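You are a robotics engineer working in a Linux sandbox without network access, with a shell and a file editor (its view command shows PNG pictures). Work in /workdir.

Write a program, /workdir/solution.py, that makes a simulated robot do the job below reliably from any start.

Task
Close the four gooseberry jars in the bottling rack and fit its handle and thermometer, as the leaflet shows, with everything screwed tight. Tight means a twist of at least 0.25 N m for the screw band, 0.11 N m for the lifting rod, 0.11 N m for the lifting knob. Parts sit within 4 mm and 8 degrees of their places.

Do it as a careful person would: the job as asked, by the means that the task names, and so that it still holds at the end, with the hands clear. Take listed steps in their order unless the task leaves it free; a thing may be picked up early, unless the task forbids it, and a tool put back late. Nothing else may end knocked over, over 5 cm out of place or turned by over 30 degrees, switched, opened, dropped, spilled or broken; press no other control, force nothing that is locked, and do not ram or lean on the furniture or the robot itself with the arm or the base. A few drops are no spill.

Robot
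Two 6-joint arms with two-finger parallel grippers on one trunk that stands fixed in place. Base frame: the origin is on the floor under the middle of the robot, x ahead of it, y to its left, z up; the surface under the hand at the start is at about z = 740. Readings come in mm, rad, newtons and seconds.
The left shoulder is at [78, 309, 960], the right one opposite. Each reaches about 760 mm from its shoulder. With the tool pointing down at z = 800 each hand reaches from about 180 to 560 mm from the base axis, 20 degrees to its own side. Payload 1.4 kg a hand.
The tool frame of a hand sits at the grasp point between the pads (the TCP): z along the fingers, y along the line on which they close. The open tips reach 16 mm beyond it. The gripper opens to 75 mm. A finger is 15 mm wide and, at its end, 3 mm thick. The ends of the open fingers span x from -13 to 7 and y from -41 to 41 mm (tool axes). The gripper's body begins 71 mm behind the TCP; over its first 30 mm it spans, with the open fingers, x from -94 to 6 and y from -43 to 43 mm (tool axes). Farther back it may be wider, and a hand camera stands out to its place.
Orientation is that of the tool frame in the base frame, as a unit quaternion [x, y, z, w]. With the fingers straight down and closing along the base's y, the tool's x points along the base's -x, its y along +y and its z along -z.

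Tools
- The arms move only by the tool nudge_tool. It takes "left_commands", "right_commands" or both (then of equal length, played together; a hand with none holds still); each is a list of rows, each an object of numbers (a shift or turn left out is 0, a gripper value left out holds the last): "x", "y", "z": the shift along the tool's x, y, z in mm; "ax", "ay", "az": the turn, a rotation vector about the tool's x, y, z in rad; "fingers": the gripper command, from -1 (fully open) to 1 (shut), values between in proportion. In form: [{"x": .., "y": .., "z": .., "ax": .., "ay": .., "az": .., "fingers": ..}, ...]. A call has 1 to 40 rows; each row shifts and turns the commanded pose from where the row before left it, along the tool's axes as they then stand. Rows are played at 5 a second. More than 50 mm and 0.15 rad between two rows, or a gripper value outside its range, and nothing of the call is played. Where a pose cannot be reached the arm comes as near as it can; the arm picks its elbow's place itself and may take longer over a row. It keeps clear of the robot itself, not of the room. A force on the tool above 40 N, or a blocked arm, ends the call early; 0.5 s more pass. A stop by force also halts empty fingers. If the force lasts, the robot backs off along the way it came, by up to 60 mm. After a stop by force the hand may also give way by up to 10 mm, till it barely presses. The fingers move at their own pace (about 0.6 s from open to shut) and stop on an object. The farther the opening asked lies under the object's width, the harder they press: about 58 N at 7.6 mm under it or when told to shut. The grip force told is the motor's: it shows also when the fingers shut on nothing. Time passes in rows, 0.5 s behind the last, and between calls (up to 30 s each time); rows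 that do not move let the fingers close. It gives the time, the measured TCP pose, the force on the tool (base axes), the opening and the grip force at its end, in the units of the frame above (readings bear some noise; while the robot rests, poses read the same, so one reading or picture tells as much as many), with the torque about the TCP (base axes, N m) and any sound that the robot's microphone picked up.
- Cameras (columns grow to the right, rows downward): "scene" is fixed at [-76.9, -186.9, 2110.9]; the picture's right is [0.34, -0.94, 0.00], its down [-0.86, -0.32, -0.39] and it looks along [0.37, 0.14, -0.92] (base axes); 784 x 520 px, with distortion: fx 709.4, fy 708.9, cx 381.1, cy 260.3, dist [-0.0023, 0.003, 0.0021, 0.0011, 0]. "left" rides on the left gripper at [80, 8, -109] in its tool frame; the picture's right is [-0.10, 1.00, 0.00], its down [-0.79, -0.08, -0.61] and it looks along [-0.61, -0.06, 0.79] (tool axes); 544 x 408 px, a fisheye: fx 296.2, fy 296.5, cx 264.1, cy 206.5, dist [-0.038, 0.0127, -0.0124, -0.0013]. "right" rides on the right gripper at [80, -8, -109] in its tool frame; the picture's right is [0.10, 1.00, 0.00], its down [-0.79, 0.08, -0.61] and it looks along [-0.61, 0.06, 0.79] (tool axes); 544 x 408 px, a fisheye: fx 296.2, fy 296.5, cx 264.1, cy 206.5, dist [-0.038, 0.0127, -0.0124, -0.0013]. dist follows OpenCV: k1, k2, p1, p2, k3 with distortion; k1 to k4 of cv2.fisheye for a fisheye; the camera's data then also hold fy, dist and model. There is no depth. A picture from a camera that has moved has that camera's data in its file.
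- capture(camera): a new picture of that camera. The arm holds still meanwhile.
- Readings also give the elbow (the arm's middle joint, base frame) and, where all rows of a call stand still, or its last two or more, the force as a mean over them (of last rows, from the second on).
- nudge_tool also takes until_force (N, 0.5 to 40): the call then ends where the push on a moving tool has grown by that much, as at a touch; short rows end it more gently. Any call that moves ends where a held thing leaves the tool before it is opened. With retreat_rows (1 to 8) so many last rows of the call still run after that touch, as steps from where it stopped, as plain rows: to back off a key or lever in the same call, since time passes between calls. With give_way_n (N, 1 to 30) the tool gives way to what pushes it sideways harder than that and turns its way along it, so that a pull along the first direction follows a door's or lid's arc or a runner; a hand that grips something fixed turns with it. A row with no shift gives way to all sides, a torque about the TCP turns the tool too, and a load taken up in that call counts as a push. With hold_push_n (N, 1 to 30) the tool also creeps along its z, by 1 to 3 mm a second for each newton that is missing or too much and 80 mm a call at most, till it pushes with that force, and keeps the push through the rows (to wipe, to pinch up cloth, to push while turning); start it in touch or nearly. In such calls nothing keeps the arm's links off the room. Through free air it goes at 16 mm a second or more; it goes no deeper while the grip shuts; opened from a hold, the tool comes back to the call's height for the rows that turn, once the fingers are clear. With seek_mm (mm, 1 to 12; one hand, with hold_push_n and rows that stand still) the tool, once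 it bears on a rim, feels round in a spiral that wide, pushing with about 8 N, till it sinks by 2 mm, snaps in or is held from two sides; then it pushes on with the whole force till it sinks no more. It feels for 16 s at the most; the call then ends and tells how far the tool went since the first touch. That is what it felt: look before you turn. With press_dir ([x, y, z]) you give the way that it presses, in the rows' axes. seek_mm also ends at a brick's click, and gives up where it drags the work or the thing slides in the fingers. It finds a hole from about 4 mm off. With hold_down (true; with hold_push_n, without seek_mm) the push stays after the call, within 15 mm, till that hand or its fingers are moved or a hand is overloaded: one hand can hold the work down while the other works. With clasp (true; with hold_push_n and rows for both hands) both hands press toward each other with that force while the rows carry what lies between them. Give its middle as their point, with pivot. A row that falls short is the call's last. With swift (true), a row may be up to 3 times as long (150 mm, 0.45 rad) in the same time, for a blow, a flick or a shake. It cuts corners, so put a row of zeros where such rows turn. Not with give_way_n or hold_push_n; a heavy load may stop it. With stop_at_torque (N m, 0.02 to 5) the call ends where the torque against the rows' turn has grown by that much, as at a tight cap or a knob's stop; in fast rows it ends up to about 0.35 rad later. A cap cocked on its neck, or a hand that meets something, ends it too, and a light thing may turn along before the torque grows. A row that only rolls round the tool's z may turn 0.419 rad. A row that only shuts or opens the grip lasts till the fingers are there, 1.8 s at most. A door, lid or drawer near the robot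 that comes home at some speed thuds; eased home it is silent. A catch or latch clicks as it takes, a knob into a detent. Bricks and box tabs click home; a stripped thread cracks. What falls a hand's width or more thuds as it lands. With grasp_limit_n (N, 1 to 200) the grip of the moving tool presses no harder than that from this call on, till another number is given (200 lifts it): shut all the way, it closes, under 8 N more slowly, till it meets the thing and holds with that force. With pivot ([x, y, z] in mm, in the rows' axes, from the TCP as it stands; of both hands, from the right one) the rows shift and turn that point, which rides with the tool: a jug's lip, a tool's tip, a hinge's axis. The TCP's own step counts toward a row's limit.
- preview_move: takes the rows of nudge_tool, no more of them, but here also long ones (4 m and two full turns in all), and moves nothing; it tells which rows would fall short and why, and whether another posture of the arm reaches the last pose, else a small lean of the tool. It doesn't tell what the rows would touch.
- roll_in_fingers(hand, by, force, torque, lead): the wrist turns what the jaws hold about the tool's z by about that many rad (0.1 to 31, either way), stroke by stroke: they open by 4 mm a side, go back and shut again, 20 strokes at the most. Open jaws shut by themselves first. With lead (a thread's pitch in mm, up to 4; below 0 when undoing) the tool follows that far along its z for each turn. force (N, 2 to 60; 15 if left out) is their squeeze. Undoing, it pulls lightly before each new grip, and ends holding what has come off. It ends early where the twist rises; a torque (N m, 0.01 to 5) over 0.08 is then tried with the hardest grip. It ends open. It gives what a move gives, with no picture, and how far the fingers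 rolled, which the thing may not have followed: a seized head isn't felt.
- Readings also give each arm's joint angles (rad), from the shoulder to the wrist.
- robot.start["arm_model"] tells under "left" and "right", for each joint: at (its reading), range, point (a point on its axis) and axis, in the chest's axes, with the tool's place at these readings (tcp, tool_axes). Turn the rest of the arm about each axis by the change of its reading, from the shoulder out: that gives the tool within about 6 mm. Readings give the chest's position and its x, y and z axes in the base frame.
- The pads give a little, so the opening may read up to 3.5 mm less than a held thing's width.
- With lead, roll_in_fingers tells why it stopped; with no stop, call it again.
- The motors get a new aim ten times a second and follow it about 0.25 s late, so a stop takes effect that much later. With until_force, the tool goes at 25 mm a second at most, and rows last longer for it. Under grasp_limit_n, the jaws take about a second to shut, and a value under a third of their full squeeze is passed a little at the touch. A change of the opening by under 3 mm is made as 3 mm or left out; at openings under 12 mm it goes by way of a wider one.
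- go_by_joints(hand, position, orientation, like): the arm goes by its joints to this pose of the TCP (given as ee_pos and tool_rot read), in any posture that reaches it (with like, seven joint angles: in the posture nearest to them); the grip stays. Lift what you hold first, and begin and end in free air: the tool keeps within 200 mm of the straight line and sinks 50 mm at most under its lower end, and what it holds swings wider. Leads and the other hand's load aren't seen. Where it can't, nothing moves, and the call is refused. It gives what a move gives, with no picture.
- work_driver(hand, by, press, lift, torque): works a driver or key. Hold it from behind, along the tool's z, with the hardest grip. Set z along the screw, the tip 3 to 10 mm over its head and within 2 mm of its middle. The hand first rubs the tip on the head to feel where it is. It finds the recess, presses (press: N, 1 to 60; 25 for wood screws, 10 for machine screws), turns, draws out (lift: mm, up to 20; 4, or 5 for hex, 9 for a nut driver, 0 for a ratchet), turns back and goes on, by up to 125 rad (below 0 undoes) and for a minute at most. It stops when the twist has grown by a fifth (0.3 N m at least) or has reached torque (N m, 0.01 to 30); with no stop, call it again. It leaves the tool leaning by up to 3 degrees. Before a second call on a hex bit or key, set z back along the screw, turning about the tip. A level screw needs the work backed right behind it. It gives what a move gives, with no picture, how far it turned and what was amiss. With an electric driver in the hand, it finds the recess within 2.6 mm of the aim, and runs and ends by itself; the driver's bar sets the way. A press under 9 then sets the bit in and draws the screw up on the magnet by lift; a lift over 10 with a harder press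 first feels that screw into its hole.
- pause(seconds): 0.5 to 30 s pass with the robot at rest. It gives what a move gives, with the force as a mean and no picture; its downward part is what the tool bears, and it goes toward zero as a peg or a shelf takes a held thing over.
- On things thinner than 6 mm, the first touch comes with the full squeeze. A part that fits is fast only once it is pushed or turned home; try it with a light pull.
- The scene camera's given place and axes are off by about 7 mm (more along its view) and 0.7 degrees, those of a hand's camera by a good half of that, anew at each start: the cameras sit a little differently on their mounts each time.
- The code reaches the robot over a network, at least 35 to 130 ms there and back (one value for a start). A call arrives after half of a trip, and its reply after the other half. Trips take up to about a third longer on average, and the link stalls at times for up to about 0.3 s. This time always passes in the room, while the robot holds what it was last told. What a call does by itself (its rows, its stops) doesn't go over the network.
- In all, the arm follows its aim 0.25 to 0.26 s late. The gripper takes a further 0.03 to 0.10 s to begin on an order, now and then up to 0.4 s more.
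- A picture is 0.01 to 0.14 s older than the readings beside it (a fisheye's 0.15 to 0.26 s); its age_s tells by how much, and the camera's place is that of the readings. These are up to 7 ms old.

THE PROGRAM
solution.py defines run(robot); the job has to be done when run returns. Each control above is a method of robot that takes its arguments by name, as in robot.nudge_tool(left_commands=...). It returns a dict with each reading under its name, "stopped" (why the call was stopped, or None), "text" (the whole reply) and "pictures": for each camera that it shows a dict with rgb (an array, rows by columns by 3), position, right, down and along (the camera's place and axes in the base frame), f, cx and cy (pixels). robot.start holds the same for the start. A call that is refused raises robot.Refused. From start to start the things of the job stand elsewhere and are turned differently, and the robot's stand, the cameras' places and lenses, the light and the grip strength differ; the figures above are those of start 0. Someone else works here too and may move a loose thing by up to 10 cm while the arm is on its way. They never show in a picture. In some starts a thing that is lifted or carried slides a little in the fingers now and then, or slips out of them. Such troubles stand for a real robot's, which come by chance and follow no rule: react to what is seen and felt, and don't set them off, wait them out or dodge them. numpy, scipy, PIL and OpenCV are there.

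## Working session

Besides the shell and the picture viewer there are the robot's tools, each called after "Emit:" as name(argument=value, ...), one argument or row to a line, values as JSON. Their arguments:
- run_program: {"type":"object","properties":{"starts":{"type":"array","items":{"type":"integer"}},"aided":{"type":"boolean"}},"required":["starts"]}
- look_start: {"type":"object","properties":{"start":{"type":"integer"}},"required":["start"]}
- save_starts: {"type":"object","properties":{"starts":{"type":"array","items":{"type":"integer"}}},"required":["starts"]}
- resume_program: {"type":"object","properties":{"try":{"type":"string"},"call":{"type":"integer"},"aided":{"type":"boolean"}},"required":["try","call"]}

Start 0 reads:
clock: 0.0
left_ee_pos: [285.3, 428.6, 958.9]
left_tool_rot: [-0.004, 1.0, 0.003, 0.003]
left_contact_force: [0.1, -0.4, 0.5]
left_ft_torque: [0.03, 0.04, 0.02]
left_gripper_width: 75.0
left_grasp_force: 0.1
left_joint angles: [-0.445, 0.096, 0.0, 1.808, 1.229, 1.573, -0.438]
left_elbow: [101.1, 319.1, 1222.9]
right_ee_pos: [340.9, -197.0, 957.5]
right_tool_rot: [0.0, 1.0, 0.002, -0.003]
right_contact_force: [-0.4, -0.5, -0.6]
right_ft_torque: [-0.02, -0.02, -0.04]
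right_gripper_width: 75.0
right_grasp_force: 0.1
right_joint angles: [0.304, 0.271, 0.0, 1.607, 1.269, 1.564, 0.304]
right_elbow: [146.0, -273.1, 1213.9]
chest position: [-0.1, -0.0, 959.9]
chest axes: [[1.0, 0.0, 0.0], [0.0, 1.0, 0.0], [0.0, 0.0, 1.0]]
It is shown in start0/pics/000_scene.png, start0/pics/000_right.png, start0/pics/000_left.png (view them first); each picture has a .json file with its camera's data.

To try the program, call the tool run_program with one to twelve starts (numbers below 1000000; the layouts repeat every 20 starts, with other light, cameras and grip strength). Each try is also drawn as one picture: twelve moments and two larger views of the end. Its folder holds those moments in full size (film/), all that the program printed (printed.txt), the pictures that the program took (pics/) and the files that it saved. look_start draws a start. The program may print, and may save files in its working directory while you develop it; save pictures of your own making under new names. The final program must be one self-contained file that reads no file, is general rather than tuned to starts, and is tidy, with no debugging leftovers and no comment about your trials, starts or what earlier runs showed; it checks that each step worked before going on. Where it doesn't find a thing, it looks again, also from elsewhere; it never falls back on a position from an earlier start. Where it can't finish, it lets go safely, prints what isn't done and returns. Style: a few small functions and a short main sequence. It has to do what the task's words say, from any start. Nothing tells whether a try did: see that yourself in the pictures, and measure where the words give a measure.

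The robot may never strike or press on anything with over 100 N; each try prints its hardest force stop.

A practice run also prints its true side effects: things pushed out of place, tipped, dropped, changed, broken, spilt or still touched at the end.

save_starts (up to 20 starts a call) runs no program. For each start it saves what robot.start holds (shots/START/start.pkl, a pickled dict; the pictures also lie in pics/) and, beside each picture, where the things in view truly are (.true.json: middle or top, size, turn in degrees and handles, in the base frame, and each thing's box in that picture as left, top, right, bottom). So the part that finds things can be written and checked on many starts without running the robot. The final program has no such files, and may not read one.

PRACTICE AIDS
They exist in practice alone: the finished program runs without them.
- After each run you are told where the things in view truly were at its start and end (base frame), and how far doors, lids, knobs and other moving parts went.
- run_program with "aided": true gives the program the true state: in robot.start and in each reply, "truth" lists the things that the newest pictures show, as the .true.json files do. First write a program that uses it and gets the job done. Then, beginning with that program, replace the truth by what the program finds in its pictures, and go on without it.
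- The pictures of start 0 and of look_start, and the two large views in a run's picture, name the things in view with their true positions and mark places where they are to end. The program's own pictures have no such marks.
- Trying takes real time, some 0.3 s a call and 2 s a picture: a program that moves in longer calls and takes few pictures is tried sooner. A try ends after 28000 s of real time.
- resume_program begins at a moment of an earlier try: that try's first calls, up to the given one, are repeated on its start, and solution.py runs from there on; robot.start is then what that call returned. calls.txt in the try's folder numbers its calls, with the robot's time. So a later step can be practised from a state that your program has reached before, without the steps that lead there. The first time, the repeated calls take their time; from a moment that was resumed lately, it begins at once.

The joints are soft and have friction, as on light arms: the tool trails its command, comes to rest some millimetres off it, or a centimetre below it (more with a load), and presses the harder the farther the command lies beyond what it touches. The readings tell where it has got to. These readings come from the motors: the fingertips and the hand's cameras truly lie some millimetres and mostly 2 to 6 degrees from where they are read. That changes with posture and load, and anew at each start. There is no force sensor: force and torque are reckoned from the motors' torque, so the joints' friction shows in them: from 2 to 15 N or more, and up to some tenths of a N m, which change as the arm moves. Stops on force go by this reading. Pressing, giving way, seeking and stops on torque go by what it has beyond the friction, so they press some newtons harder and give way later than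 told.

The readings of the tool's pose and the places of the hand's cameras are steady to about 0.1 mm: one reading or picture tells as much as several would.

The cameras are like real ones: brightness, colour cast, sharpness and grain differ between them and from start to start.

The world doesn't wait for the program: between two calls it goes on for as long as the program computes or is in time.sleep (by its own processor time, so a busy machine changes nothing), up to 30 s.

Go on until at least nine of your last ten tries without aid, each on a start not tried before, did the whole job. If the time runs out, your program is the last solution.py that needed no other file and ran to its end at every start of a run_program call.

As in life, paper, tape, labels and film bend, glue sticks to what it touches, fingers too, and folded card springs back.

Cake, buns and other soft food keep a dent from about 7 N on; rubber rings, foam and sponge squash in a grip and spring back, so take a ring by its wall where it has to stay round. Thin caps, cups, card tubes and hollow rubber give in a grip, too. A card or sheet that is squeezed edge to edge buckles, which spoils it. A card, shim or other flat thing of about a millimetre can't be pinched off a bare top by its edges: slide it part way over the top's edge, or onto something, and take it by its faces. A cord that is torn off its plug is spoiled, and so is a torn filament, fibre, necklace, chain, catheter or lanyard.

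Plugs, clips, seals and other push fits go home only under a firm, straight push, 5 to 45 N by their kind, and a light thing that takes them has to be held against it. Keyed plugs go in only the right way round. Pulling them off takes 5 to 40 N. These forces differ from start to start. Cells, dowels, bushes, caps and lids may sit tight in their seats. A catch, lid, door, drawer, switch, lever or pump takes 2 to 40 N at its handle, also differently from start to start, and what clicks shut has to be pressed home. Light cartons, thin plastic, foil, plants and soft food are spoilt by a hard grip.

```bash
cd /workdir; ls -laR . | head -50; cat start0/pics/*.json; python3 -c "import sys,numpy,scipy,cv2,PIL; print(sys.version, numpy.__version__, scipy.__version__, cv2.__version__, PIL.__version__)"; nproc; free -g
```

```text
.:
total 16
drwxr-xr-x  4 agent agent 4096 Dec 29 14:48 .
drwxr-xr-x 22 root  root  4096 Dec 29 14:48 ..
drwxr-xr-x  2 agent agent 4096 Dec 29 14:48 pics
drwxr-xr-x  3 agent agent 4096 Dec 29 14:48 start0

./pics:
total 8
drwxr-xr-x 2 agent agent 4096 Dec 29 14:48 .
drwxr-xr-x 4 agent agent 4096 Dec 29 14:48 ..

./start0:
total 12
drwxr-xr-x 3 agent agent 4096 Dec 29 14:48 .
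drwxr-xr-x 4 agent agent 4096 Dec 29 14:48 ..
drwxr-xr-x 2 agent agent 4096 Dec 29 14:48 pics

./start0/pics:
total 1292
drwxr-xr-x 2 agent agent   4096 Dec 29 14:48 .
drwxr-xr-x 3 agent agent   4096 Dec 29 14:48 ..
-rw-r--r-- 1 agent agent    274 Jan  1  1970 000_left.json
-rw-r--r-- 1 agent agent 287912 Jan  1  1970 000_left.png
-rw-r--r-- 1 agent agent    273 Jan  1  1970 000_right.json
-rw-r--r-- 1 agent agent 399983 Jan  1  1970 000_right.png
-rw-r--r-- 1 agent agent    274 Jan  1  1970 000_scene.json
-rw-r--r-- 1 agent agent 608830 Jan  1  1970 000_scene.png
{"position": [205.1, 435.5, 1067.1], "right": [0.0906, 0.9959, 0.0072], "down": [0.7843, -0.0758, 0.6158], "along": [0.6138, -0.0502, -0.7879], "f": 296.2, "cx": 264.1, "cy": 206.5, "fy": 296.5, "dist": [-0.038, 0.0127, -0.0124, -0.0013], "model": "fisheye", "age_s": 0.169}{"position": [261.2, -204.4, 1067.8], "right": [-0.098, 0.9952, 0.0058], "down": [0.7926, 0.0745, 0.6052], "along": [0.6018, 0.0639, -0.7961], "f": 296.2, "cx": 264.1, "cy": 206.5, "fy": 296.5, "dist": [-0.038, 0.0127, -0.0124, -0.0013], "model": "fisheye", "age_s": 0.178}{"position": [-76.9, -186.9, 2110.9], "right": [0.3448, -0.9387, 0.0], "down": [-0.8633, -0.3171, -0.3927], "along": [0.3686, 0.1354, -0.9197], "f": 709.4, "cx": 381.1, "cy": 260.3, "fy": 708.9, "dist": [-0.0023, 0.003, 0.0021, 0.0011, 0], "model": "radial", "age_s": 0.022}3.13.15 (main, Aug  5 2026, 12:25:43) [GCC 15.3.0] 2.3.5 1.16.1 4.12.0 12.3.0
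2
               total        used        free      shared  buff/cache   available
Mem:               3           0           3           0           0           3
Swap:              0           0           0
```

View /workdir/start0/pics/000_scene.png

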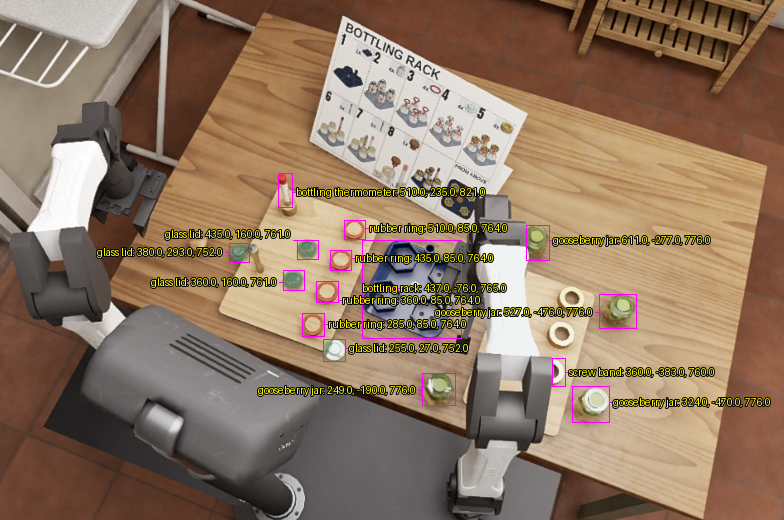

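View /workdir/start0/pics/000_right.png

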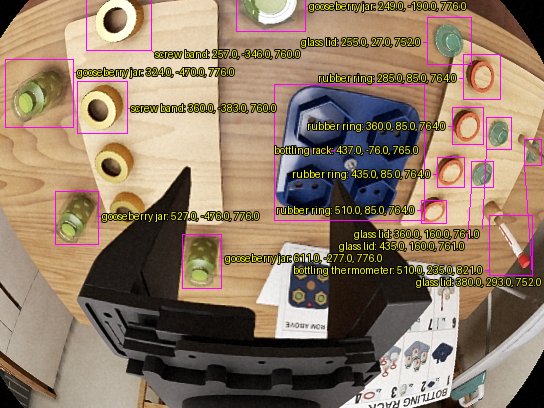

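View /workdir/start0/pics/000_left.png

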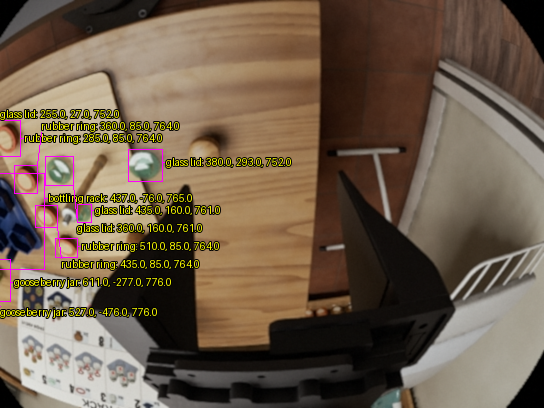

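Emit:
save_starts(
  starts=[0,1,2,3,4,5,6,7,8,9,10,11,12,13,14,15,16,17,18,19],
)

```text
shots/0: start.pkl, pics/000_scene.true.json, pics/000_right.true.json, pics/000_left.true.json
shots/1: start.pkl, pics/000_scene.true.json, pics/000_right.true.json, pics/000_left.true.json
shots/2: start.pkl, pics/000_scene.true.json, pics/000_right.true.json, pics/000_left.true.json
shots/3: start.pkl, pics/000_scene.true.json, pics/000_right.true.json, pics/000_left.true.json
shots/4: start.pkl, pics/000_scene.true.json, pics/000_right.true.json, pics/000_left.true.json
shots/5: start.pkl, pics/000_scene.true.json, pics/000_right.true.json, pics/000_left.true.json
shots/6: start.pkl, pics/000_scene.true.json, pics/000_right.true.json, pics/000_left.true.json
shots/7: start.pkl, pics/000_scene.true.json, pics/000_right.true.json, pics/000_left.true.json
shots/8: start.pkl, pics/000_scene.true.json, pics/000_right.true.json, pics/000_left.true.json
shots/9: start.pkl, pics/000_scene.true.json, pics/000_right.true.json, pics/000_left.true.json
shots/10: start.pkl, pics/000_scene.true.json, pics/000_right.true.json, pics/000_left.true.json
shots/11: start.pkl, pics/000_scene.true.json, pics/000_right.true.json, pics/000_left.true.json
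shots/12: start.pkl, pics/000_scene.true.json, pics/000_right.true.json, pics/000_left.true.json
shots/13: start.pkl, pics/000_scene.true.json, pics/000_right.true.json, pics/000_left.true.json
shots/14: start.pkl, pics/000_scene.true.json, pics/000_right.true.json, pics/000_left.true.json
shots/15: start.pkl, pics/000_scene.true.json, pics/000_right.true.json, pics/000_left.true.json
shots/16: start.pkl, pics/000_scene.true.json, pics/000_right.true.json, pics/000_left.true.json
shots/17: start.pkl, pics/000_scene.true.json, pics/000_right.true.json, pics/000_left.true.json
shots/18: start.pkl, pics/000_scene.true.json, pics/000_right.true.json, pics/000_left.true.json
shots/19: start.pkl, pics/000_scene.true.json, pics/000_right.true.json, pics/000_left.true.json
```

```bash
cd /workdir; ls -R shots | head -40; cat shots/0/pics/*scene*.true.json
```

```text
shots:
0
1
10
11
12
13
14
15
16
17
18
19
2
3
4
5
6
7
8
9

shots/0:
pics
start.pkl

shots/0/pics:
000_left.json
000_left.png
000_left.true.json
000_right.json
000_right.png
000_right.true.json
000_scene.json
000_scene.png
000_scene.true.json

shots/1:
pics
start.pkl
{"time_s": 0.0, "things": [{"name": "bottling rack", "centre": [437.0, -76.0, 765.0], "size": [176.0, 180.0, 50.0], "yaw": -94.0, "tilt": 0, "foot_top_z": [740.0, 790.0], "box": [362, 240, 461, 338]}, {"name": "gooseberry jar", "centre": [324.0, -470.0, 776.0], "size": [52.0, 60.0, 73.0], "yaw": 68.0, "tilt": 0, "foot_top_z": [740.0, 813.0], "box": [572, 386, 609, 422]}, {"name": "rubber ring", "centre": [285.0, 85.0, 764.0], "size": [44.0, 44.0, 4.0], "yaw": -90.0, "tilt": 0, "foot_top_z": [762.0, 765.0], "box": [302, 313, 324, 336]}, {"name": "glass lid", "centre": [255.0, 27.0, 752.0], "size": [43.0, 43.0, 22.0], "yaw": 80.0, "tilt": 5, "foot_top_z":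 [739.0, 765.0], "box": [323, 339, 345, 361]}, {"name": "gooseberry jar", "centre": [611.0, -277.0, 776.0], "size": [52.0, 60.0, 73.0], "yaw": 149.0, "tilt": 0, "foot_top_z": [740.0, 813.0], "box": [526, 225, 549, 260]}, {"name": "rubber ring", "centre": [360.0, 85.0, 764.0], "size": [44.0, 44.0, 4.0], "yaw": -90.0, "tilt": 0, "foot_top_z": [762.0, 765.0], "box": [316, 281, 338, 302]}, {"name": "glass lid", "centre": [360.0, 160.0, 761.0], "size": [43.0, 43.0, 22.0], "yaw": -90.0, "tilt": 0, "foot_top_z": [750.0, 772.0], "box": [283, 270, 304, 290]}, {"name": "gooseberry jar", "centre": [527.0, -476.0, 776.0], "size": [52.0, 60.0, 73.0], "yaw": 65.0, "tilt": 0, "foot_top_z": [740.0, 813.0], "box": [599, 294, 636, 328]}, {"name": "rubber ring", "centre": [435.0, 85.0, 764.0], "size": [44.0, 44.0, 4.0], "yaw": -90.0, "tilt": 0, "foot_top_z": [762.0, 765.0], "box": [330, 250, 351, 270]}, {"name": "glass lid", "centre": [435.0, 160.0, 761.0], "size": [43.0, 43.0, 22.0], "yaw": -90.0, "tilt": 0, "foot_top_z": [750.0, 772.0], "box": [298, 240, 318, 259]}, {"name": "gooseberry jar", "centre": [249.0, -190.0, 776.0], "size": [52.0, 60.0, 73.0], "yaw": -98.0, "tilt": 0, "foot_top_z": [740.0, 813.0], "box": [422, 373, 455, 405]}, {"name": "rubber ring", "centre": [510.0, 85.0, 764.0], "size": [44.0, 44.0, 4.0], "yaw": -90.0, "tilt": 0, "foot_top_z": [762.0, 765.0], "box": [344, 220, 365, 239]}, {"name": "glass lid", "centre": [380.0, 293.0, 752.0], "size": [43.0, 43.0, 22.0], "yaw": -110.0, "tilt": 5, "foot_top_z": [738.0, 765.0], "box": [229, 243, 249, 262]}, {"name": "bottling thermometer", "centre": [510.0, 235.0, 821.0], "size": [17.0, 17.0, 143.0], "yaw": -90.0, "tilt": 0, "foot_top_z": [750.0, 893.0], "box": [278, 173, 292, 207]}, {"name": "screw band", "centre": [257.0, -346.0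, 760.0], "size": [52.0, 52.0, 21.0], "yaw": -45.0, "tilt": 0, "foot_top_z": [750.0, 771.0]}, {"name": "screw band", "centre": [360.0, -383.0, 760.0], "size": [52.0, 52.0, 21.0], "yaw": -90.0, "tilt": 0, "foot_top_z": [750.0, 771.0], "box": [552, 358, 565, 386]}]}
```

```bash
cd /workdir; cat > /tmp/a.py <<'E'
import pickle,json,glob,numpy as np
s=pickle.load(open('shots/0/start.pkl','rb'))
for k,v in s.items():
    if k=='pictures':
        for c,p in v.items(): print(c,{a:(b if a!='rgb' else b.shape) for a,b in p.items()})
    else: print(k,':',v)
for i in range(20):
    seen={}
    for f in sorted(glob.glob(f'shots/{i}/pics/*.true.json')):
        for t in json.load(open(f))['things']:
            seen[(t['name'],tuple(t['centre']))]=t
    s=pickle.load(open(f'shots/{i}/start.pkl','rb'))
    print('=====',i, s['left_ee_pos'], s['right_ee_pos'], s['chest position'], s['pictures']['scene']['position'])
    for k in sorted(seen):
        t=seen[k]; print('  ',t['name'],t['centre'],t['size'],t['yaw'],t['tilt'],t['foot_top_z'], {a:b for a,b in t.items() if a not in('name','centre','size','yaw','tilt','foot_top_z','box')} or '')
E
python3 /tmp/a.py | head -230
```

```text
stopped : None
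text : clock: 0.0
left_ee_pos: [285.3, 428.6, 958.9]
left_tool_rot: [-0.004, 1.0, 0.003, 0.003]
left_contact_force: [0.1, -0.4, 0.5]
left_ft_torque: [0.03, 0.04, 0.02]
left_gripper_width: 75.0
left_grasp_force: 0.1
left_joint angles: [-0.445, 0.096, 0.0, 1.808, 1.229, 1.573, -0.438]
left_elbow: [101.1, 319.1, 1222.9]
right_ee_pos: [340.9, -197.0, 957.5]
right_tool_rot: [0.0, 1.0, 0.002, -0.003]
right_contact_force: [-0.4, -0.5, -0.6]
right_ft_torque: [-0.02, -0.02, -0.04]
right_gripper_width: 75.0
right_grasp_force: 0.1
right_joint angles: [0.304, 0.271, 0.0, 1.607, 1.269, 1.564, 0.304]
right_elbow: [146.0, -273.1, 1213.9]
chest position: [-0.1, -0.0, 959.9]
chest axes: [[1.0, 0.0, 0.0], [0.0, 1.0, 0.0], [0.0, 0.0, 1.0]]
clock : 0.0
left_ee_pos : [285.3, 428.6, 958.9]
left_tool_rot : [-0.004, 1.0, 0.003, 0.003]
left_contact_force : [0.1, -0.4, 0.5]
left_ft_torque : [0.03, 0.04, 0.02]
left_gripper_width : 75.0
left_grasp_force : 0.1
left_joint angles : [-0.445, 0.096, 0.0, 1.808, 1.229, 1.573, -0.438]
left_elbow : [101.1, 319.1, 1222.9]
right_ee_pos : [340.9, -197.0, 957.5]
right_tool_rot : [0.0, 1.0, 0.002, -0.003]
right_contact_force : [-0.4, -0.5, -0.6]
right_ft_torque : [-0.02, -0.02, -0.04]
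right_gripper_width : 75.0
right_grasp_force : 0.1
right_joint angles : [0.304, 0.271, 0.0, 1.607, 1.269, 1.564, 0.304]
right_elbow : [146.0, -273.1, 1213.9]
chest position : [-0.1, -0.0, 959.9]
chest axes : [[1.0, 0.0, 0.0], [0.0, 1.0, 0.0], [0.0, 0.0, 1.0]]
scene {'position': array([ -76.9, -186.9, 2110.9]), 'right': array([ 0.3448, -0.9387,  0.    ]), 'down': array([-0.8633, -0.3171, -0.3927]), 'along': array([ 0.3686,  0.1354, -0.9197]), 'f': 709.4, 'cx': 381.1, 'cy': 260.3, 'fy': 708.9, 'dist': array([-0.0023,  0.003 ,  0.0021,  0.0011,  0.    ]), 'model': 'radial', 'age_s': 0.022, 'rgb': (520, 784, 3)}
right {'position': array([ 261.2, -204.4, 1067.8]), 'right': array([-0.098 ,  0.9952,  0.0058]), 'down': array([0.7926, 0.0745, 0.6052]), 'along': array([ 0.6018,  0.0639, -0.7961]), 'f': 296.2, 'cx': 264.1, 'cy': 206.5, 'fy': 296.5, 'dist': array([-0.038 ,  0.0127, -0.0124, -0.0013]), 'model': 'fisheye', 'age_s': 0.178, 'rgb': (408, 544, 3)}
left {'position': array([ 205.1,  435.5, 1067.1]), 'right': array([0.0906, 0.9959, 0.0072]), 'down': array([ 0.7843, -0.0758,  0.6158]), 'along': array([ 0.6138, -0.0502, -0.7879]), 'f': 296.2, 'cx': 264.1, 'cy': 206.5, 'fy': 296.5, 'dist': array([-0.038 ,  0.0127, -0.0124, -0.0013]), 'model': 'fisheye', 'age_s': 0.169, 'rgb': (408, 544, 3)}
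arm_model : {'left': {'at': [-0.44488, 0.09582, 0.0, 1.80834, 1.22906, 1.57324, -0.4379], 'range': [[-2.58309, 3.01942], [-1.53589, 2.05949], [0.0, 0.0], [0.03491, 3.05433], [-1.53589, 1.53589], [0.03491, 3.10669], [-2.05949, 2.05949]], 'point': [[60.0, 300.0, -40.9], [78.1, 308.6, 0.0], [78.1, 308.6, 0.0], [100.8, 319.4, 262.8], [327.5, 427.5, 239.4], [363.8, 444.8, 165.7], [328.3, 428.0, 130.1]], 'axis': [[0.0, 0.0, -1.0], [-0.4304, 0.9027, 0.0], [0.0, 0.0, 0.0], [-0.4304, 0.9027, 0.0], [-0.4304, 0.9027, 0.0], [0.9026, 0.4304, 0.0086], [-0.0067, -0.0059, 1.0]], 'slides': [False, False, False, False, False, False, False], 'tcp': [285.2, 428.5, -1.2], 'tool_axes': [[-1.0, -0.0071, -0.0068], [-0.0071, 1.0, 0.0058], [0.0067, 0.0059, -1.0]]}, 'right': {'at': [0.30369, 0.27088, 0.0, 1.6078, 1.2692, 1.56434, 0.30316], 'range': [[-2.58309, 3.01942], [-1.53589, 2.05949], [0.0, 0.0], [0.03491, 3.05433], [-1.53589, 1.53589], [0.03491, 3.10669], [-2.05949, 2.05949]], 'point': [[60.0, -300.0, -40.9], [79.1, -294.0, 0.0], [79.1, -294.0, 0.0], [146.5, -272.9, 254.4], [386.6, -197.6, 237.3], [423.9, -185.9, 163.1], [385.9, -197.6, 128.0]], 'axis': [[0.0, 0.0, 1.0], [-0.2991, 0.9542, 0.0], [0.0, 0.0, 0.0], [-0.2991, 0.9542, 0.0], [-0.2991, 0.9542, 0.0], [-0.9542, -0.2991, 0.0062], [-0.0078, 0.0043, -1.0]], 'slides': [False, False, False, False, False, False, False], 'tcp': [340.9, -197.1, -2.6], 'tool_axes': [[-1.0, -0.0006, 0.0078], [-0.0006, 1.0, 0.0043], [-0.0078, 0.0043, -1.0]]}}
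===== 0 [285.3, 428.6, 958.9] [340.9, -197.0, 957.5] [-0.1, -0.0, 959.9] [ -76.9 -186.9 2110.9]
   bottling rack [437.0, -76.0, 765.0] [176.0, 180.0, 50.0] -94.0 0 [740.0, 790.0] 
   bottling thermometer [510.0, 235.0, 821.0] [17.0, 17.0, 143.0] -90.0 0 [750.0, 893.0] 
   glass lid [255.0, 27.0, 752.0] [43.0, 43.0, 22.0] 80.0 5 [739.0, 765.0] 
   glass lid [360.0, 160.0, 761.0] [43.0, 43.0, 22.0] -90.0 0 [750.0, 772.0] 
   glass lid [380.0, 293.0, 752.0] [43.0, 43.0, 22.0] -110.0 5 [738.0, 765.0] 
   glass lid [435.0, 160.0, 761.0] [43.0, 43.0, 22.0] -90.0 0 [750.0, 772.0] 
   gooseberry jar [249.0, -190.0, 776.0] [52.0, 60.0, 73.0] -98.0 0 [740.0, 813.0] 
   gooseberry jar [324.0, -470.0, 776.0] [52.0, 60.0, 73.0] 68.0 0 [740.0, 813.0] 
   gooseberry jar [527.0, -476.0, 776.0] [52.0, 60.0, 73.0] 65.0 0 [740.0, 813.0] 
   gooseberry jar [611.0, -277.0, 776.0] [52.0, 60.0, 73.0] 149.0 0 [740.0, 813.0] 
   rubber ring [285.0, 85.0, 764.0] [44.0, 44.0, 4.0] -90.0 0 [762.0, 765.0] 
   rubber ring [360.0, 85.0, 764.0] [44.0, 44.0, 4.0] -90.0 0 [762.0, 765.0] 
   rubber ring [435.0, 85.0, 764.0] [44.0, 44.0, 4.0] -90.0 0 [762.0, 765.0] 
   rubber ring [510.0, 85.0, 764.0] [44.0, 44.0, 4.0] -90.0 0 [762.0, 765.0] 
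   screw band [257.0, -346.0, 760.0] [52.0, 52.0, 21.0] -45.0 0 [750.0, 771.0] 
   screw band [360.0, -383.0, 760.0] [52.0, 52.0, 21.0] -90.0 0 [750.0, 771.0] 
===== 1 [285.5, 428.9, 983.8] [346.4, -182.9, 957.4] [-0.2, -0.2, 960.2] [  63.7   95.9 1748.6]
   bottling rack [434.0, -58.0, 765.0] [176.0, 180.0, 50.0] -98.0 0 [740.0, 790.0] 
   bottling thermometer [510.0, 285.0, 821.0] [17.0, 17.0, 143.0] -90.0 0 [750.0, 893.0] 
   glass lid [318.0, 343.0, 752.0] [43.0, 43.0, 22.0] 130.0 5 [738.0, 765.0] 
   glass lid [360.0, 210.0, 761.0] [43.0, 43.0, 22.0] -90.0 0 [750.0, 772.0] 
   glass lid [435.0, 210.0, 761.0] [43.0, 43.0, 22.0] -90.0 0 [750.0, 772.0] 
   glass lid [568.0, 129.0, 752.0] [43.0, 43.0, 22.0] 2.0 5 [739.0, 765.0] 
   gooseberry jar [262.0, -171.0, 782.0] [52.0, 60.0, 73.0] -166.0 14 [738.0, 826.0] 
   gooseberry jar [353.0, -240.0, 786.0] [52.0, 60.0, 73.0] -104.0 0 [750.0, 823.0] 
   gooseberry jar [433.0, -239.0, 786.0] [52.0, 60.0, 73.0] -70.0 0 [750.0, 823.0] 
   gooseberry jar [599.0, -204.0, 776.0] [52.0, 60.0, 73.0] -85.0 0 [740.0, 813.0] 
   rubber ring [285.0, 135.0, 764.0] [44.0, 44.0, 4.0] -90.0 0 [762.0, 765.0] 
   rubber ring [360.0, 135.0, 764.0] [44.0, 44.0, 4.0] -90.0 0 [762.0, 765.0] 
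   rubber ring [435.0, 135.0, 764.0] [44.0, 44.0, 4.0] -90.0 0 [762.0, 765.0] 
   rubber ring [510.0, 135.0, 764.0] [44.0, 44.0, 4.0] -90.0 0 [762.0, 765.0] 
   screw band [244.0, -272.0, 760.0] [52.0, 52.0, 21.0] -175.0 0 [750.0, 771.0] 
   screw band [353.0, -336.0, 760.0] [52.0, 52.0, 21.0] -90.0 0 [750.0, 771.0] 
===== 2 [306.4, 375.9, 954.5] [353.2, -339.3, 957.6] [0.1, -0.1, 960.2] [ 395.9  584.2 1596.1]
   bottling rack [492.0, -180.0, 765.0] [176.0, 180.0, 50.0] -99.0 0 [740.0, 790.0] 
   bottling thermometer [610.0, 135.0, 821.0] [17.0, 17.0, 143.0] -90.0 0 [750.0, 893.0] 
   glass lid [460.0, 60.0, 761.0] [43.0, 43.0, 22.0] -90.0 0 [750.0, 772.0] 
   glass lid [512.0, 145.0, 761.0] [43.0, 43.0, 22.0] 94.0 0 [750.0, 772.0] 
   glass lid [532.0, 222.0, 751.0] [43.0, 43.0, 22.0] 162.0 0 [740.0, 762.0] 
   glass lid [535.0, 60.0, 761.0] [43.0, 43.0, 22.0] -90.0 0 [750.0, 772.0] 
   gooseberry jar [370.0, -576.0, 776.0] [52.0, 60.0, 73.0] -171.0 0 [740.0, 813.0] 
   gooseberry jar [388.0, -350.0, 786.0] [52.0, 60.0, 73.0] -111.0 0 [750.0, 823.0] 
   gooseberry jar [569.0, -549.0, 776.0] [52.0, 60.0, 73.0] 118.0 0 [740.0, 813.0] 
   gooseberry jar [594.0, -266.0, 766.0] [52.0, 60.0, 73.0] -89.0 90 [740.0, 792.0] 
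   rubber ring [385.0, -15.0, 764.0] [44.0, 44.0, 4.0] -90.0 0 [762.0, 765.0] 
   rubber ring [460.0, -15.0, 764.0] [44.0, 44.0, 4.0] -90.0 0 [762.0, 765.0] 
   rubber ring [535.0, -15.0, 764.0] [44.0, 44.0, 4.0] -90.0 0 [762.0, 765.0] 
   rubber ring [610.0, -15.0, 764.0] [44.0, 44.0, 4.0] -90.0 0 [762.0, 765.0] 
   screw band [385.0, -480.0, 760.0] [52.0, 52.0, 21.0] -87.0 0 [750.0, 771.0] 
   screw band [465.0, -476.0, 760.0] [52.0, 52.0, 21.0] -87.0 0 [750.0, 771.0] 
===== 3 [290.9, 417.0, 955.5] [306.3, -248.9, 983.2] [-0.2, -0.1, 960.0] [ 172.5 -302.5 1830.6]
   bottling rack [470.0, -125.0, 765.0] [176.0, 180.0, 50.0] -92.0 0 [740.0, 790.0] 
   bottling thermometer [560.0, 185.0, 821.0] [17.0, 17.0, 143.0] -90.0 0 [750.0, 893.0] 
   glass lid [410.0, 110.0, 761.0] [43.0, 43.0, 22.0] -90.0 0 [750.0, 772.0] 
   glass lid [485.0, 110.0, 761.0] [43.0, 43.0, 22.0] -90.0 0 [750.0, 772.0] 
   glass lid [548.0, 244.0, 754.0] [43.0, 43.0, 22.0] -95.0 22 [735.0, 773.0] 
   glass lid [598.0, 103.0, 761.0] [43.0, 43.0, 22.0] 141.0 0 [750.0, 772.0] 
   gooseberry jar [299.0, -416.0, 786.0] [52.0, 60.0, 73.0] -8.0 0 [750.0, 823.0] 
   gooseberry jar [302.0, -300.0, 786.0] [52.0, 60.0, 73.0] 66.0 0 [750.0, 823.0] 
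   gooseberry jar [310.0, -195.0, 776.0] [52.0, 60.0, 73.0] -134.0 0 [740.0, 813.0] 
   gooseberry jar [316.0, -523.0, 776.0] [52.0, 60.0, 73.0] -48.0 0 [740.0, 813.0] 
   rubber ring [335.0, 35.0, 764.0] [44.0, 44.0, 4.0] -90.0 0 [762.0, 765.0] 
   rubber ring [410.0, 35.0, 764.0] [44.0, 44.0, 4.0] -90.0 0 [762.0, 765.0] 
   rubber ring [485.0, 35.0, 764.0] [44.0, 44.0, 4.0] -90.0 0 [762.0, 765.0] 
   rubber ring [560.0, 35.0, 764.0] [44.0, 44.0, 4.0] -90.0 0 [762.0, 765.0] 
   screw band [389.0, -355.0, 760.0] [52.0, 52.0, 21.0] -147.0 0 [750.0, 771.0] 
   screw band [410.0, -433.0, 760.0] [52.0, 52.0, 21.0] -90.0 0 [750.0, 771.0] 
===== 4 [326.2, 222.1, 991.6] [264.5, -61.7, 957.9] [-0.0, 0.1, 959.8] [  99.7  -65.3 1798.7]
   bottling rack [410.0, 50.0, 765.0] [176.0, 180.0, 50.0] -90.0 0 [740.0, 790.0] 
   bottling thermometer [510.0, 385.0, 821.0] [17.0, 17.0, 143.0] -90.0 0 [750.0, 893.0] 
   glass lid [255.0, 94.0, 751.0] [43.0, 43.0, 22.0] 39.0 0 [740.0, 762.0] 
   glass lid [360.0, 310.0, 761.0] [43.0, 43.0, 22.0] -90.0 0 [750.0, 772.0] 
   glass lid [435.0, 310.0, 761.0] [43.0, 43.0, 22.0] -90.0 0 [750.0, 772.0] 
   glass lid [546.0, 456.0, 751.0] [43.0, 43.0, 22.0] 119.0 0 [740.0, 762.0] 
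   gooseberry jar [316.0, -339.0, 776.0] [52.0, 60.0, 73.0] -113.0 0 [740.0, 813.0] 
   gooseberry jar [439.0, -321.0, 776.0] [52.0, 60.0, 73.0] -50.0 0 [740.0, 813.0] 
   gooseberry jar [552.0, 40.0, 776.0] [52.0, 60.0, 73.0] -106.0 0 [740.0, 813.0] 
   gooseberry jar [616.0, -123.0, 776.0] [52.0, 60.0, 73.0] -180.0 0 [740.0, 813.0] 
   rubber ring [285.0, 235.0, 764.0] [44.0, 44.0, 4.0] -90.0 0 [762.0, 765.0] 
   rubber ring [360.0, 235.0, 764.0] [44.0, 44.0, 4.0] -90.0 0 [762.0, 765.0] 
   rubber ring [435.0, 235.0, 764.0] [44.0, 44.0, 4.0] -90.0 0 [762.0, 765.0] 
   rubber ring [510.0, 235.0, 764.0] [44.0, 44.0, 4.0] -90.0 0 [762.0, 765.0] 
   screw band [263.0, -27.0, 750.0] [52.0, 52.0, 21.0] -57.0 0 [740.0, 761.0] 
   screw band [355.0, -251.0, 760.0] [52.0, 52.0, 21.0] -83.0 0 [750.0, 771.0] 
===== 5 [299.2, 399.8, 956.3] [326.0, -221.1, 1005.1] [-0.0, 0.3, 960.0] [ 136.9 -215.8 1833.7]
   bottling rack [461.0, -135.0, 765.0] [176.0, 180.0, 50.0] -88.0 0 [740.0, 790.0] 
   bottling thermometer [560.0, 185.0, 821.0] [17.0, 17.0, 143.0] -90.0 0 [750.0, 893.0] 
   glass lid [410.0, 110.0, 761.0] [43.0, 43.0, 22.0] -90.0 0 [750.0, 772.0] 
   glass lid [485.0, 110.0, 761.0] [43.0, 43.0, 22.0] -90.0 0 [750.0, 772.0] 
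   glass lid [512.0, 253.0, 751.0] [43.0, 43.0, 22.0] 22.0 0 [740.0, 762.0] 
   glass lid [603.0, -35.0, 751.0] [43.0, 43.0, 22.0] -167.0 0 [740.0, 762.0] 
   gooseberry jar [305.0, -124.0, 776.0] [52.0, 60.0, 73.0] -68.0 0 [740.0, 813.0] 
   gooseberry jar [330.0, -337.0, 786.0] [52.0, 60.0, 73.0] -82.0 0 [750.0, 823.0] 
   gooseberry jar [514.0, -294.0, 786.0] [52.0, 60.0, 73.0] 71.0 0 [750.0, 823.0] 
   gooseberry jar [648.0, -309.0, 776.0] [52.0, 60.0, 73.0] -10.0 0 [740.0, 813.0] 
   rubber ring [335.0, 35.0, 764.0] [44.0, 44.0, 4.0] -90.0 0 [762.0, 765.0] 
   rubber ring [410.0, 35.0, 764.0] [44.0, 44.0, 4.0] -90.0 0 [762.0, 765.0] 
   rubber ring [485.0, 35.0, 764.0] [44.0, 44.0, 4.0] -90.0 0 [762.0, 765.0] 
   rubber ring [560.0, 35.0, 764.0] [44.0, 44.0, 4.0] -90.0 0 [762.0, 765.0] 
   screw band [329.0, -514.0, 750.0] [52.0, 52.0, 21.0] 116.0 0 [740.0, 761.0] 
   screw band [410.0, -433.0, 760.0] [52.0, 52.0, 21.0] -90.0 0 [750.0, 771.0] 
===== 6 [318.3, 232.4, 958.0] [272.8, -22.7, 956.9] [0.0, -0.0, 960.1] [ 214.5  478.9 1802.2]
   bottling rack [476.0, 139.0, 765.0] [176.0, 180.0, 50.0] -97.0 0 [740.0, 790.0] 
   bottling thermometer [560.0, 485.0, 821.0] [17.0, 17.0, 143.0] -90.0 0 [750.0, 893.0] 
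   glass lid [350.0, 477.0, 761.0] [43.0, 43.0, 22.0] 23.0 0 [750.0, 772.0] 
   glass lid [410.0, 410.0, 761.0] [43.0, 43.0, 22.0] -90.0 0 [750.0, 772.0] 
   glass lid [485.0, 410.0, 761.0] [43.0, 43.0, 22.0] -90.0 0 [750.0, 772.0] 
   glass lid [489.0, 525.0, 761.0] [43.0, 43.0, 22.0] 140.0 0 [750.0, 772.0] 
   gooseberry jar [304.0, 224.0, 776.0] [52.0, 60.0, 73.0] -103.0 0 [740.0, 813.0] 
   gooseberry jar [380.0, -225.0, 776.0] [52.0, 60.0, 73.0] -105.0 0 [740.0, 813.0] 
   gooseberry jar [514.0, -20.0, 786.0] [52.0, 60.0, 73.0] -34.0 0 [750.0, 823.0] 
   gooseberry jar [580.0, -223.0, 776.0] [52.0, 60.0, 73.0] -125.0 0 [740.0, 813.0] 
   rubber ring [335.0, 335.0, 764.0] [44.0, 44.0, 4.0] -90.0 0 [762.0, 765.0] 
   rubber ring [410.0, 335.0, 764.0] [44.0, 44.0, 4.0] -90.0 0 [762.0, 765.0] 
   rubber ring [485.0, 335.0, 764.0] [44.0, 44.0, 4.0] -90.0 0 [762.0, 765.0] 
   rubber ring [560.0, 335.0, 764.0] [44.0, 44.0, 4.0] -90.0 0 [762.0, 765.0] 
   screw band [330.0, -133.0, 760.0] [52.0, 52.0, 21.0] -90.0 0 [750.0, 771.0] 
   screw band [410.0, -133.0, 760.0] [52.0, 52.0, 21.0] -90.0 0 [750.0, 771.0] 
===== 7 [322.5, 228.5, 957.3] [316.5, -102.7, 957.0] [-0.1, -0.1, 960.0] [ 349.9  -85.5 1779.6]
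   bottling rack [509.0, 61.0, 765.0] [176.0, 180.0, 50.0] -86.0 0 [740.0, 790.0] 
   bottling thermometer [610.0, 385.0, 821.0] [17.0, 17.0, 143.0] -90.0 0 [750.0, 893.0] 
   glass lid [460.0, 310.0, 761.0] [43.0, 43.0, 22.0] -90.0 0 [750.0, 772.0] 
   glass lid [535.0, 310.0, 761.0] [43.0, 43.0, 22.0] -90.0 0 [750.0, 772.0] 
   glass lid [652.0, 317.0, 761.0] [43.0, 43.0, 22.0] -133.0 0 [750.0, 772.0] 
   glass lid [671.0, 459.0, 751.0] [43.0, 43.0, 22.0] 66.0 0 [740.0, 762.0] 
   gooseberry jar [380.0, -137.0, 786.0] [52.0, 60.0, 73.0] -82.0 0 [750.0, 823.0] 
   gooseberry jar [510.0, -36.0, 773.0] [52.0, 60.0, 73.0] -1.0 79 [727.0, 818.0] 
   gooseberry jar [620.0, -137.0, 786.0] [52.0, 60.0, 73.0] -90.0 0 [750.0, 823.0] 
   gooseberry jar [716.0, -142.0, 776.0] [52.0, 60.0, 73.0] 46.0 0 [740.0, 813.0] 
   rubber ring [385.0, 235.0, 764.0] [44.0, 44.0, 4.0] -90.0 0 [762.0, 765.0] 
   rubber ring [460.0, 235.0, 764.0] [44.0, 44.0, 4.0] -90.0 0 [762.0, 765.0] 
   rubber ring [535.0, 235.0, 764.0] [44.0, 44.0, 4.0] -90.0 0 [762.0, 765.0] 
   rubber ring [610.0, 235.0, 764.0] [44.0, 44.0, 4.0] -90.0 0 [762.0, 765.0] 
   screw band [359.0, -11.0, 750.0] [52.0, 52.0, 21.0] 42.0 0 [740.0, 761.0] 
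   screw band [460.0, -233.0, 760.0] [52.0, 52.0, 21.0] -90.0 0 [750.0, 771.0] 
===== 8 [295.6, 409.6, 956.7] [325.7, -222.3, 957.8] [-0.1, -0.0, 960.1] [-177.2 -573.9 1947.8]
   bottling rack [432.0, -98.0, 765.0] [176.0, 180.0, 50.0] -89.0 0 [740.0, 790.0] 
   bottling thermometer [510.0, 235.0, 821.0] [17.0, 17.0, 143.0] -90.0 0 [750.0, 893.0] 
   glass lid [360.0, 160.0, 761.0] [43.0, 43.0, 22.0] -90.0 0 [750.0, 772.0] 
   glass lid [435.0, 160.0, 761.0] [43.0, 43.0, 22.0] -90.0 0 [750.0, 772.0] 
   glass lid [441.0, 316.0, 751.0] [43.0, 43.0, 22.0] 85.0 0 [740.0, 762.0] 
   glass lid [453.0, 244.0, 761.0] [43.0, 43.0, 22.0] 148.0 0 [750.0, 772.0] 
   gooseberry jar [274.0, -167.0, 776.0] [52.0, 60.0, 73.0] 7.0 0 [740.0, 813.0] 
   gooseberry jar [384.0, -282.0, 786.0] [52.0, 60.0, 73.0] -96.0 0 [750.0, 823.0] 
   gooseberry jar [468.0, -476.0, 776.0] [52.0, 60.0, 73.0] 79.0 0 [740.0, 813.0] 
   gooseberry jar [586.0, -275.0, 781.0] [52.0, 60.0, 73.0] -118.0 12 [737.0, 824.0] 
   rubber ring [285.0, 85.0, 764.0] [44.0, 44.0, 4.0] -90.0 0 [762.0, 765.0] 
   rubber ring [360.0, 85.0, 764.0] [44.0, 44.0, 4.0] -90.0 0 [762.0, 765.0] 
   rubber ring [435.0, 85.0, 764.0] [44.0, 44.0, 4.0] -90.0 0 [762.0, 765.0] 
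   rubber ring [510.0, 85.0, 764.0] [44.0, 44.0, 4.0] -90.0 0 [762.0, 765.0] 
   screw band [294.0, -461.0, 750.0] [52.0, 52.0, 21.0] 43.0 0 [740.0, 761.0] 
   screw band [360.0, -381.0, 760.0] [52.0, 52.0, 21.0] -90.0 0 [750.0, 771.0] 
===== 9 [309.9, 245.2, 986.9] [284.6, -423.8, 954.9] [0.1, 0.0, 959.9] [  75.9  401.5 2119.4]
   bottling rack [440.0, 59.0, 765.0] [176.0, 180.0, 50.0] -103.0 0 [740.0, 790.0] 
   bottling thermometer [560.0, 385.0, 821.0] [17.0, 17.0, 143.0] -90.0 0 [750.0, 893.0] 
   glass lid [313.0, 443.0, 755.0] [43.0, 43.0, 22.0] -100.0 32 [732.0, 777.0] 
   glass lid [410.0, 310.0, 761.0] [43.0, 43.0, 22.0] -90.0 0 [750.0, 772.0] 
   glass lid [485.0, 310.0, 761.0] [43.0, 43.0, 22.0] -90.0 0 [750.0, 772.0] 
   glass lid [544.0, 481.0, 751.0] [43.0, 43.0, 22.0] 104.0 0 [740.0, 762.0] 
   gooseberry jar [494.0, -106.0, 786.0] [52.0, 60.0, 73.0] 134.0 0 [750.0, 823.0] 
   gooseberry jar [499.0, -314.0, 780.0] [52.0, 60.0, 73.0] 121.0 9 [738.0, 822.0] 
   gooseberry jar [605.0, -59.0, 776.0] [52.0, 60.0, 73.0] -102.0 0 [740.0, 813.0] 
   gooseberry jar [624.0, -149.0, 782.0] [52.0, 60.0, 73.0] -136.0 16 [737.0, 828.0] 
   rubber ring [335.0, 235.0, 764.0] [44.0, 44.0, 4.0] -90.0 0 [762.0, 765.0] 
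   rubber ring [410.0, 235.0, 764.0] [44.0, 44.0, 4.0] -90.0 0 [762.0, 765.0] 
   rubber ring [485.0, 235.0, 764.0] [44.0, 44.0, 4.0] -90.0 0 [762.0, 765.0] 
   rubber ring [560.0, 235.0, 764.0] [44.0, 44.0, 4.0] -90.0 0 [762.0, 765.0] 
   screw band [315.0, -247.0, 760.0] [52.0, 52.0, 21.0] 148.0 0 [750.0, 771.0] 
   screw band [410.0, -233.0, 760.0] [52.0, 52.0, 21.0] -90.0 0 [750.0, 771.0] 
===== 10 [303.1, 143.2, 989.5] [315.8, -112.7, 957.5] [0.1, 0.1, 960.0] [ 230.2 -218.8 1819.2]
   bottling rack [448.0, -35.0, 765.0] [176.0, 180.0, 50.0] -93.0 0 [740.0, 790.0] 
   bottling thermometer [560.0, 285.0, 821.0] [17.0, 17.0, 143.0] -90.0 0 [750.0, 893.0] 
   glass lid [410.0, 210.0, 761.0] [43.0, 43.0, 22.0] -90.0 0 [750.0, 772.0] 
   glass lid [485.0, 210.0, 761.0] [43.0, 43.0, 22.0] -90.0 0 [750.0, 772.0] 
   glass lid [605.0, 44.0, 751.0] [43.0, 43.0, 22.0] -141.0 0 [740.0, 762.0] 
   glass lid [620.0, 347.0, 751.0] [43.0, 43.0, 22.0] 117.0 0 [740.0, 762.0] 
   gooseberry jar [310.0, -426.0, 776.0] [52.0, 60.0, 73.0] 86.0 0 [740.0, 813.0] 
   gooseberry jar [490.0, -237.0, 786.0] [52.0, 60.0, 73.0] -70.0 0 [750.0, 823.0] 
   gooseberry jar [607.0, -75.0, 776.0] [52.0, 60.0, 73.0] 99.0 0 [740.0, 813.0] 
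   gooseberry jar [618.0, -181.0, 782.0] [52.0, 60.0, 73.0] 113.0 15 [736.0, 827.0] 
   rubber ring [335.0, 135.0, 764.0] [44.0, 44.0, 4.0] -90.0 0 [762.0, 765.0] 
   rubber ring [410.0, 135.0, 764.0] [44.0, 44.0, 4.0] -90.0 0 [762.0, 765.0] 
   rubber ring [485.0, 135.0, 764.0] [44.0, 44.0, 4.0] -90.0 0 [762.0, 765.0] 
   rubber ring [560.0, 135.0, 764.0] [44.0, 44.0, 4.0] -90.0 0 [762.0, 765.0] 
   screw band [397.0, -206.0, 760.0] [52.0, 52.0, 21.0] -24.0 0 [750.0, 771.0] 
   screw band [410.0, -333.0, 760.0] [52.0, 52.0, 21.0] -90.0 0 [750.0, 771.0] 
```

Emit:
look_start(
  start=1,
)

```text
clock: 0.0
left_ee_pos: [285.5, 428.9, 983.8]
left_tool_rot: [-0.002, 1.0, 0.007, 0.002]
left_contact_force: [-0.2, 0.7, -0.1]
left_ft_torque: [0.01, 0.0, 0.03]
left_gripper_width: 75.1
left_grasp_force: 0.0
left_joint angles: [-0.44, 0.093, 0.0, 1.712, 1.326, 1.583, -0.438]
left_elbow: [99.9, 319.0, 1222.8]
right_ee_pos: [346.4, -182.9, 957.4]
right_tool_rot: [0.0, 1.0, -0.002, -0.011]
right_contact_force: [-0.3, 0.1, -0.2]
right_ft_torque: [-0.01, 0.03, 0.01]
right_gripper_width: 75.1
right_grasp_force: 0.1
right_joint angles: [0.339, 0.323, 0.0, 1.543, 1.299, 1.566, 0.339]
right_elbow: [157.8, -266.0, 1209.8]
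chest position: [-0.2, -0.2, 960.2]
chest axes: [[1.0, 0.0, 0.0], [0.0, 1.0, 0.0], [0.0, 0.0, 1.0]]
pictures: runs/002_start1/pics/000_scene.png, runs/002_start1/pics/000_right.png, runs/002_start1/pics/000_left.png
```

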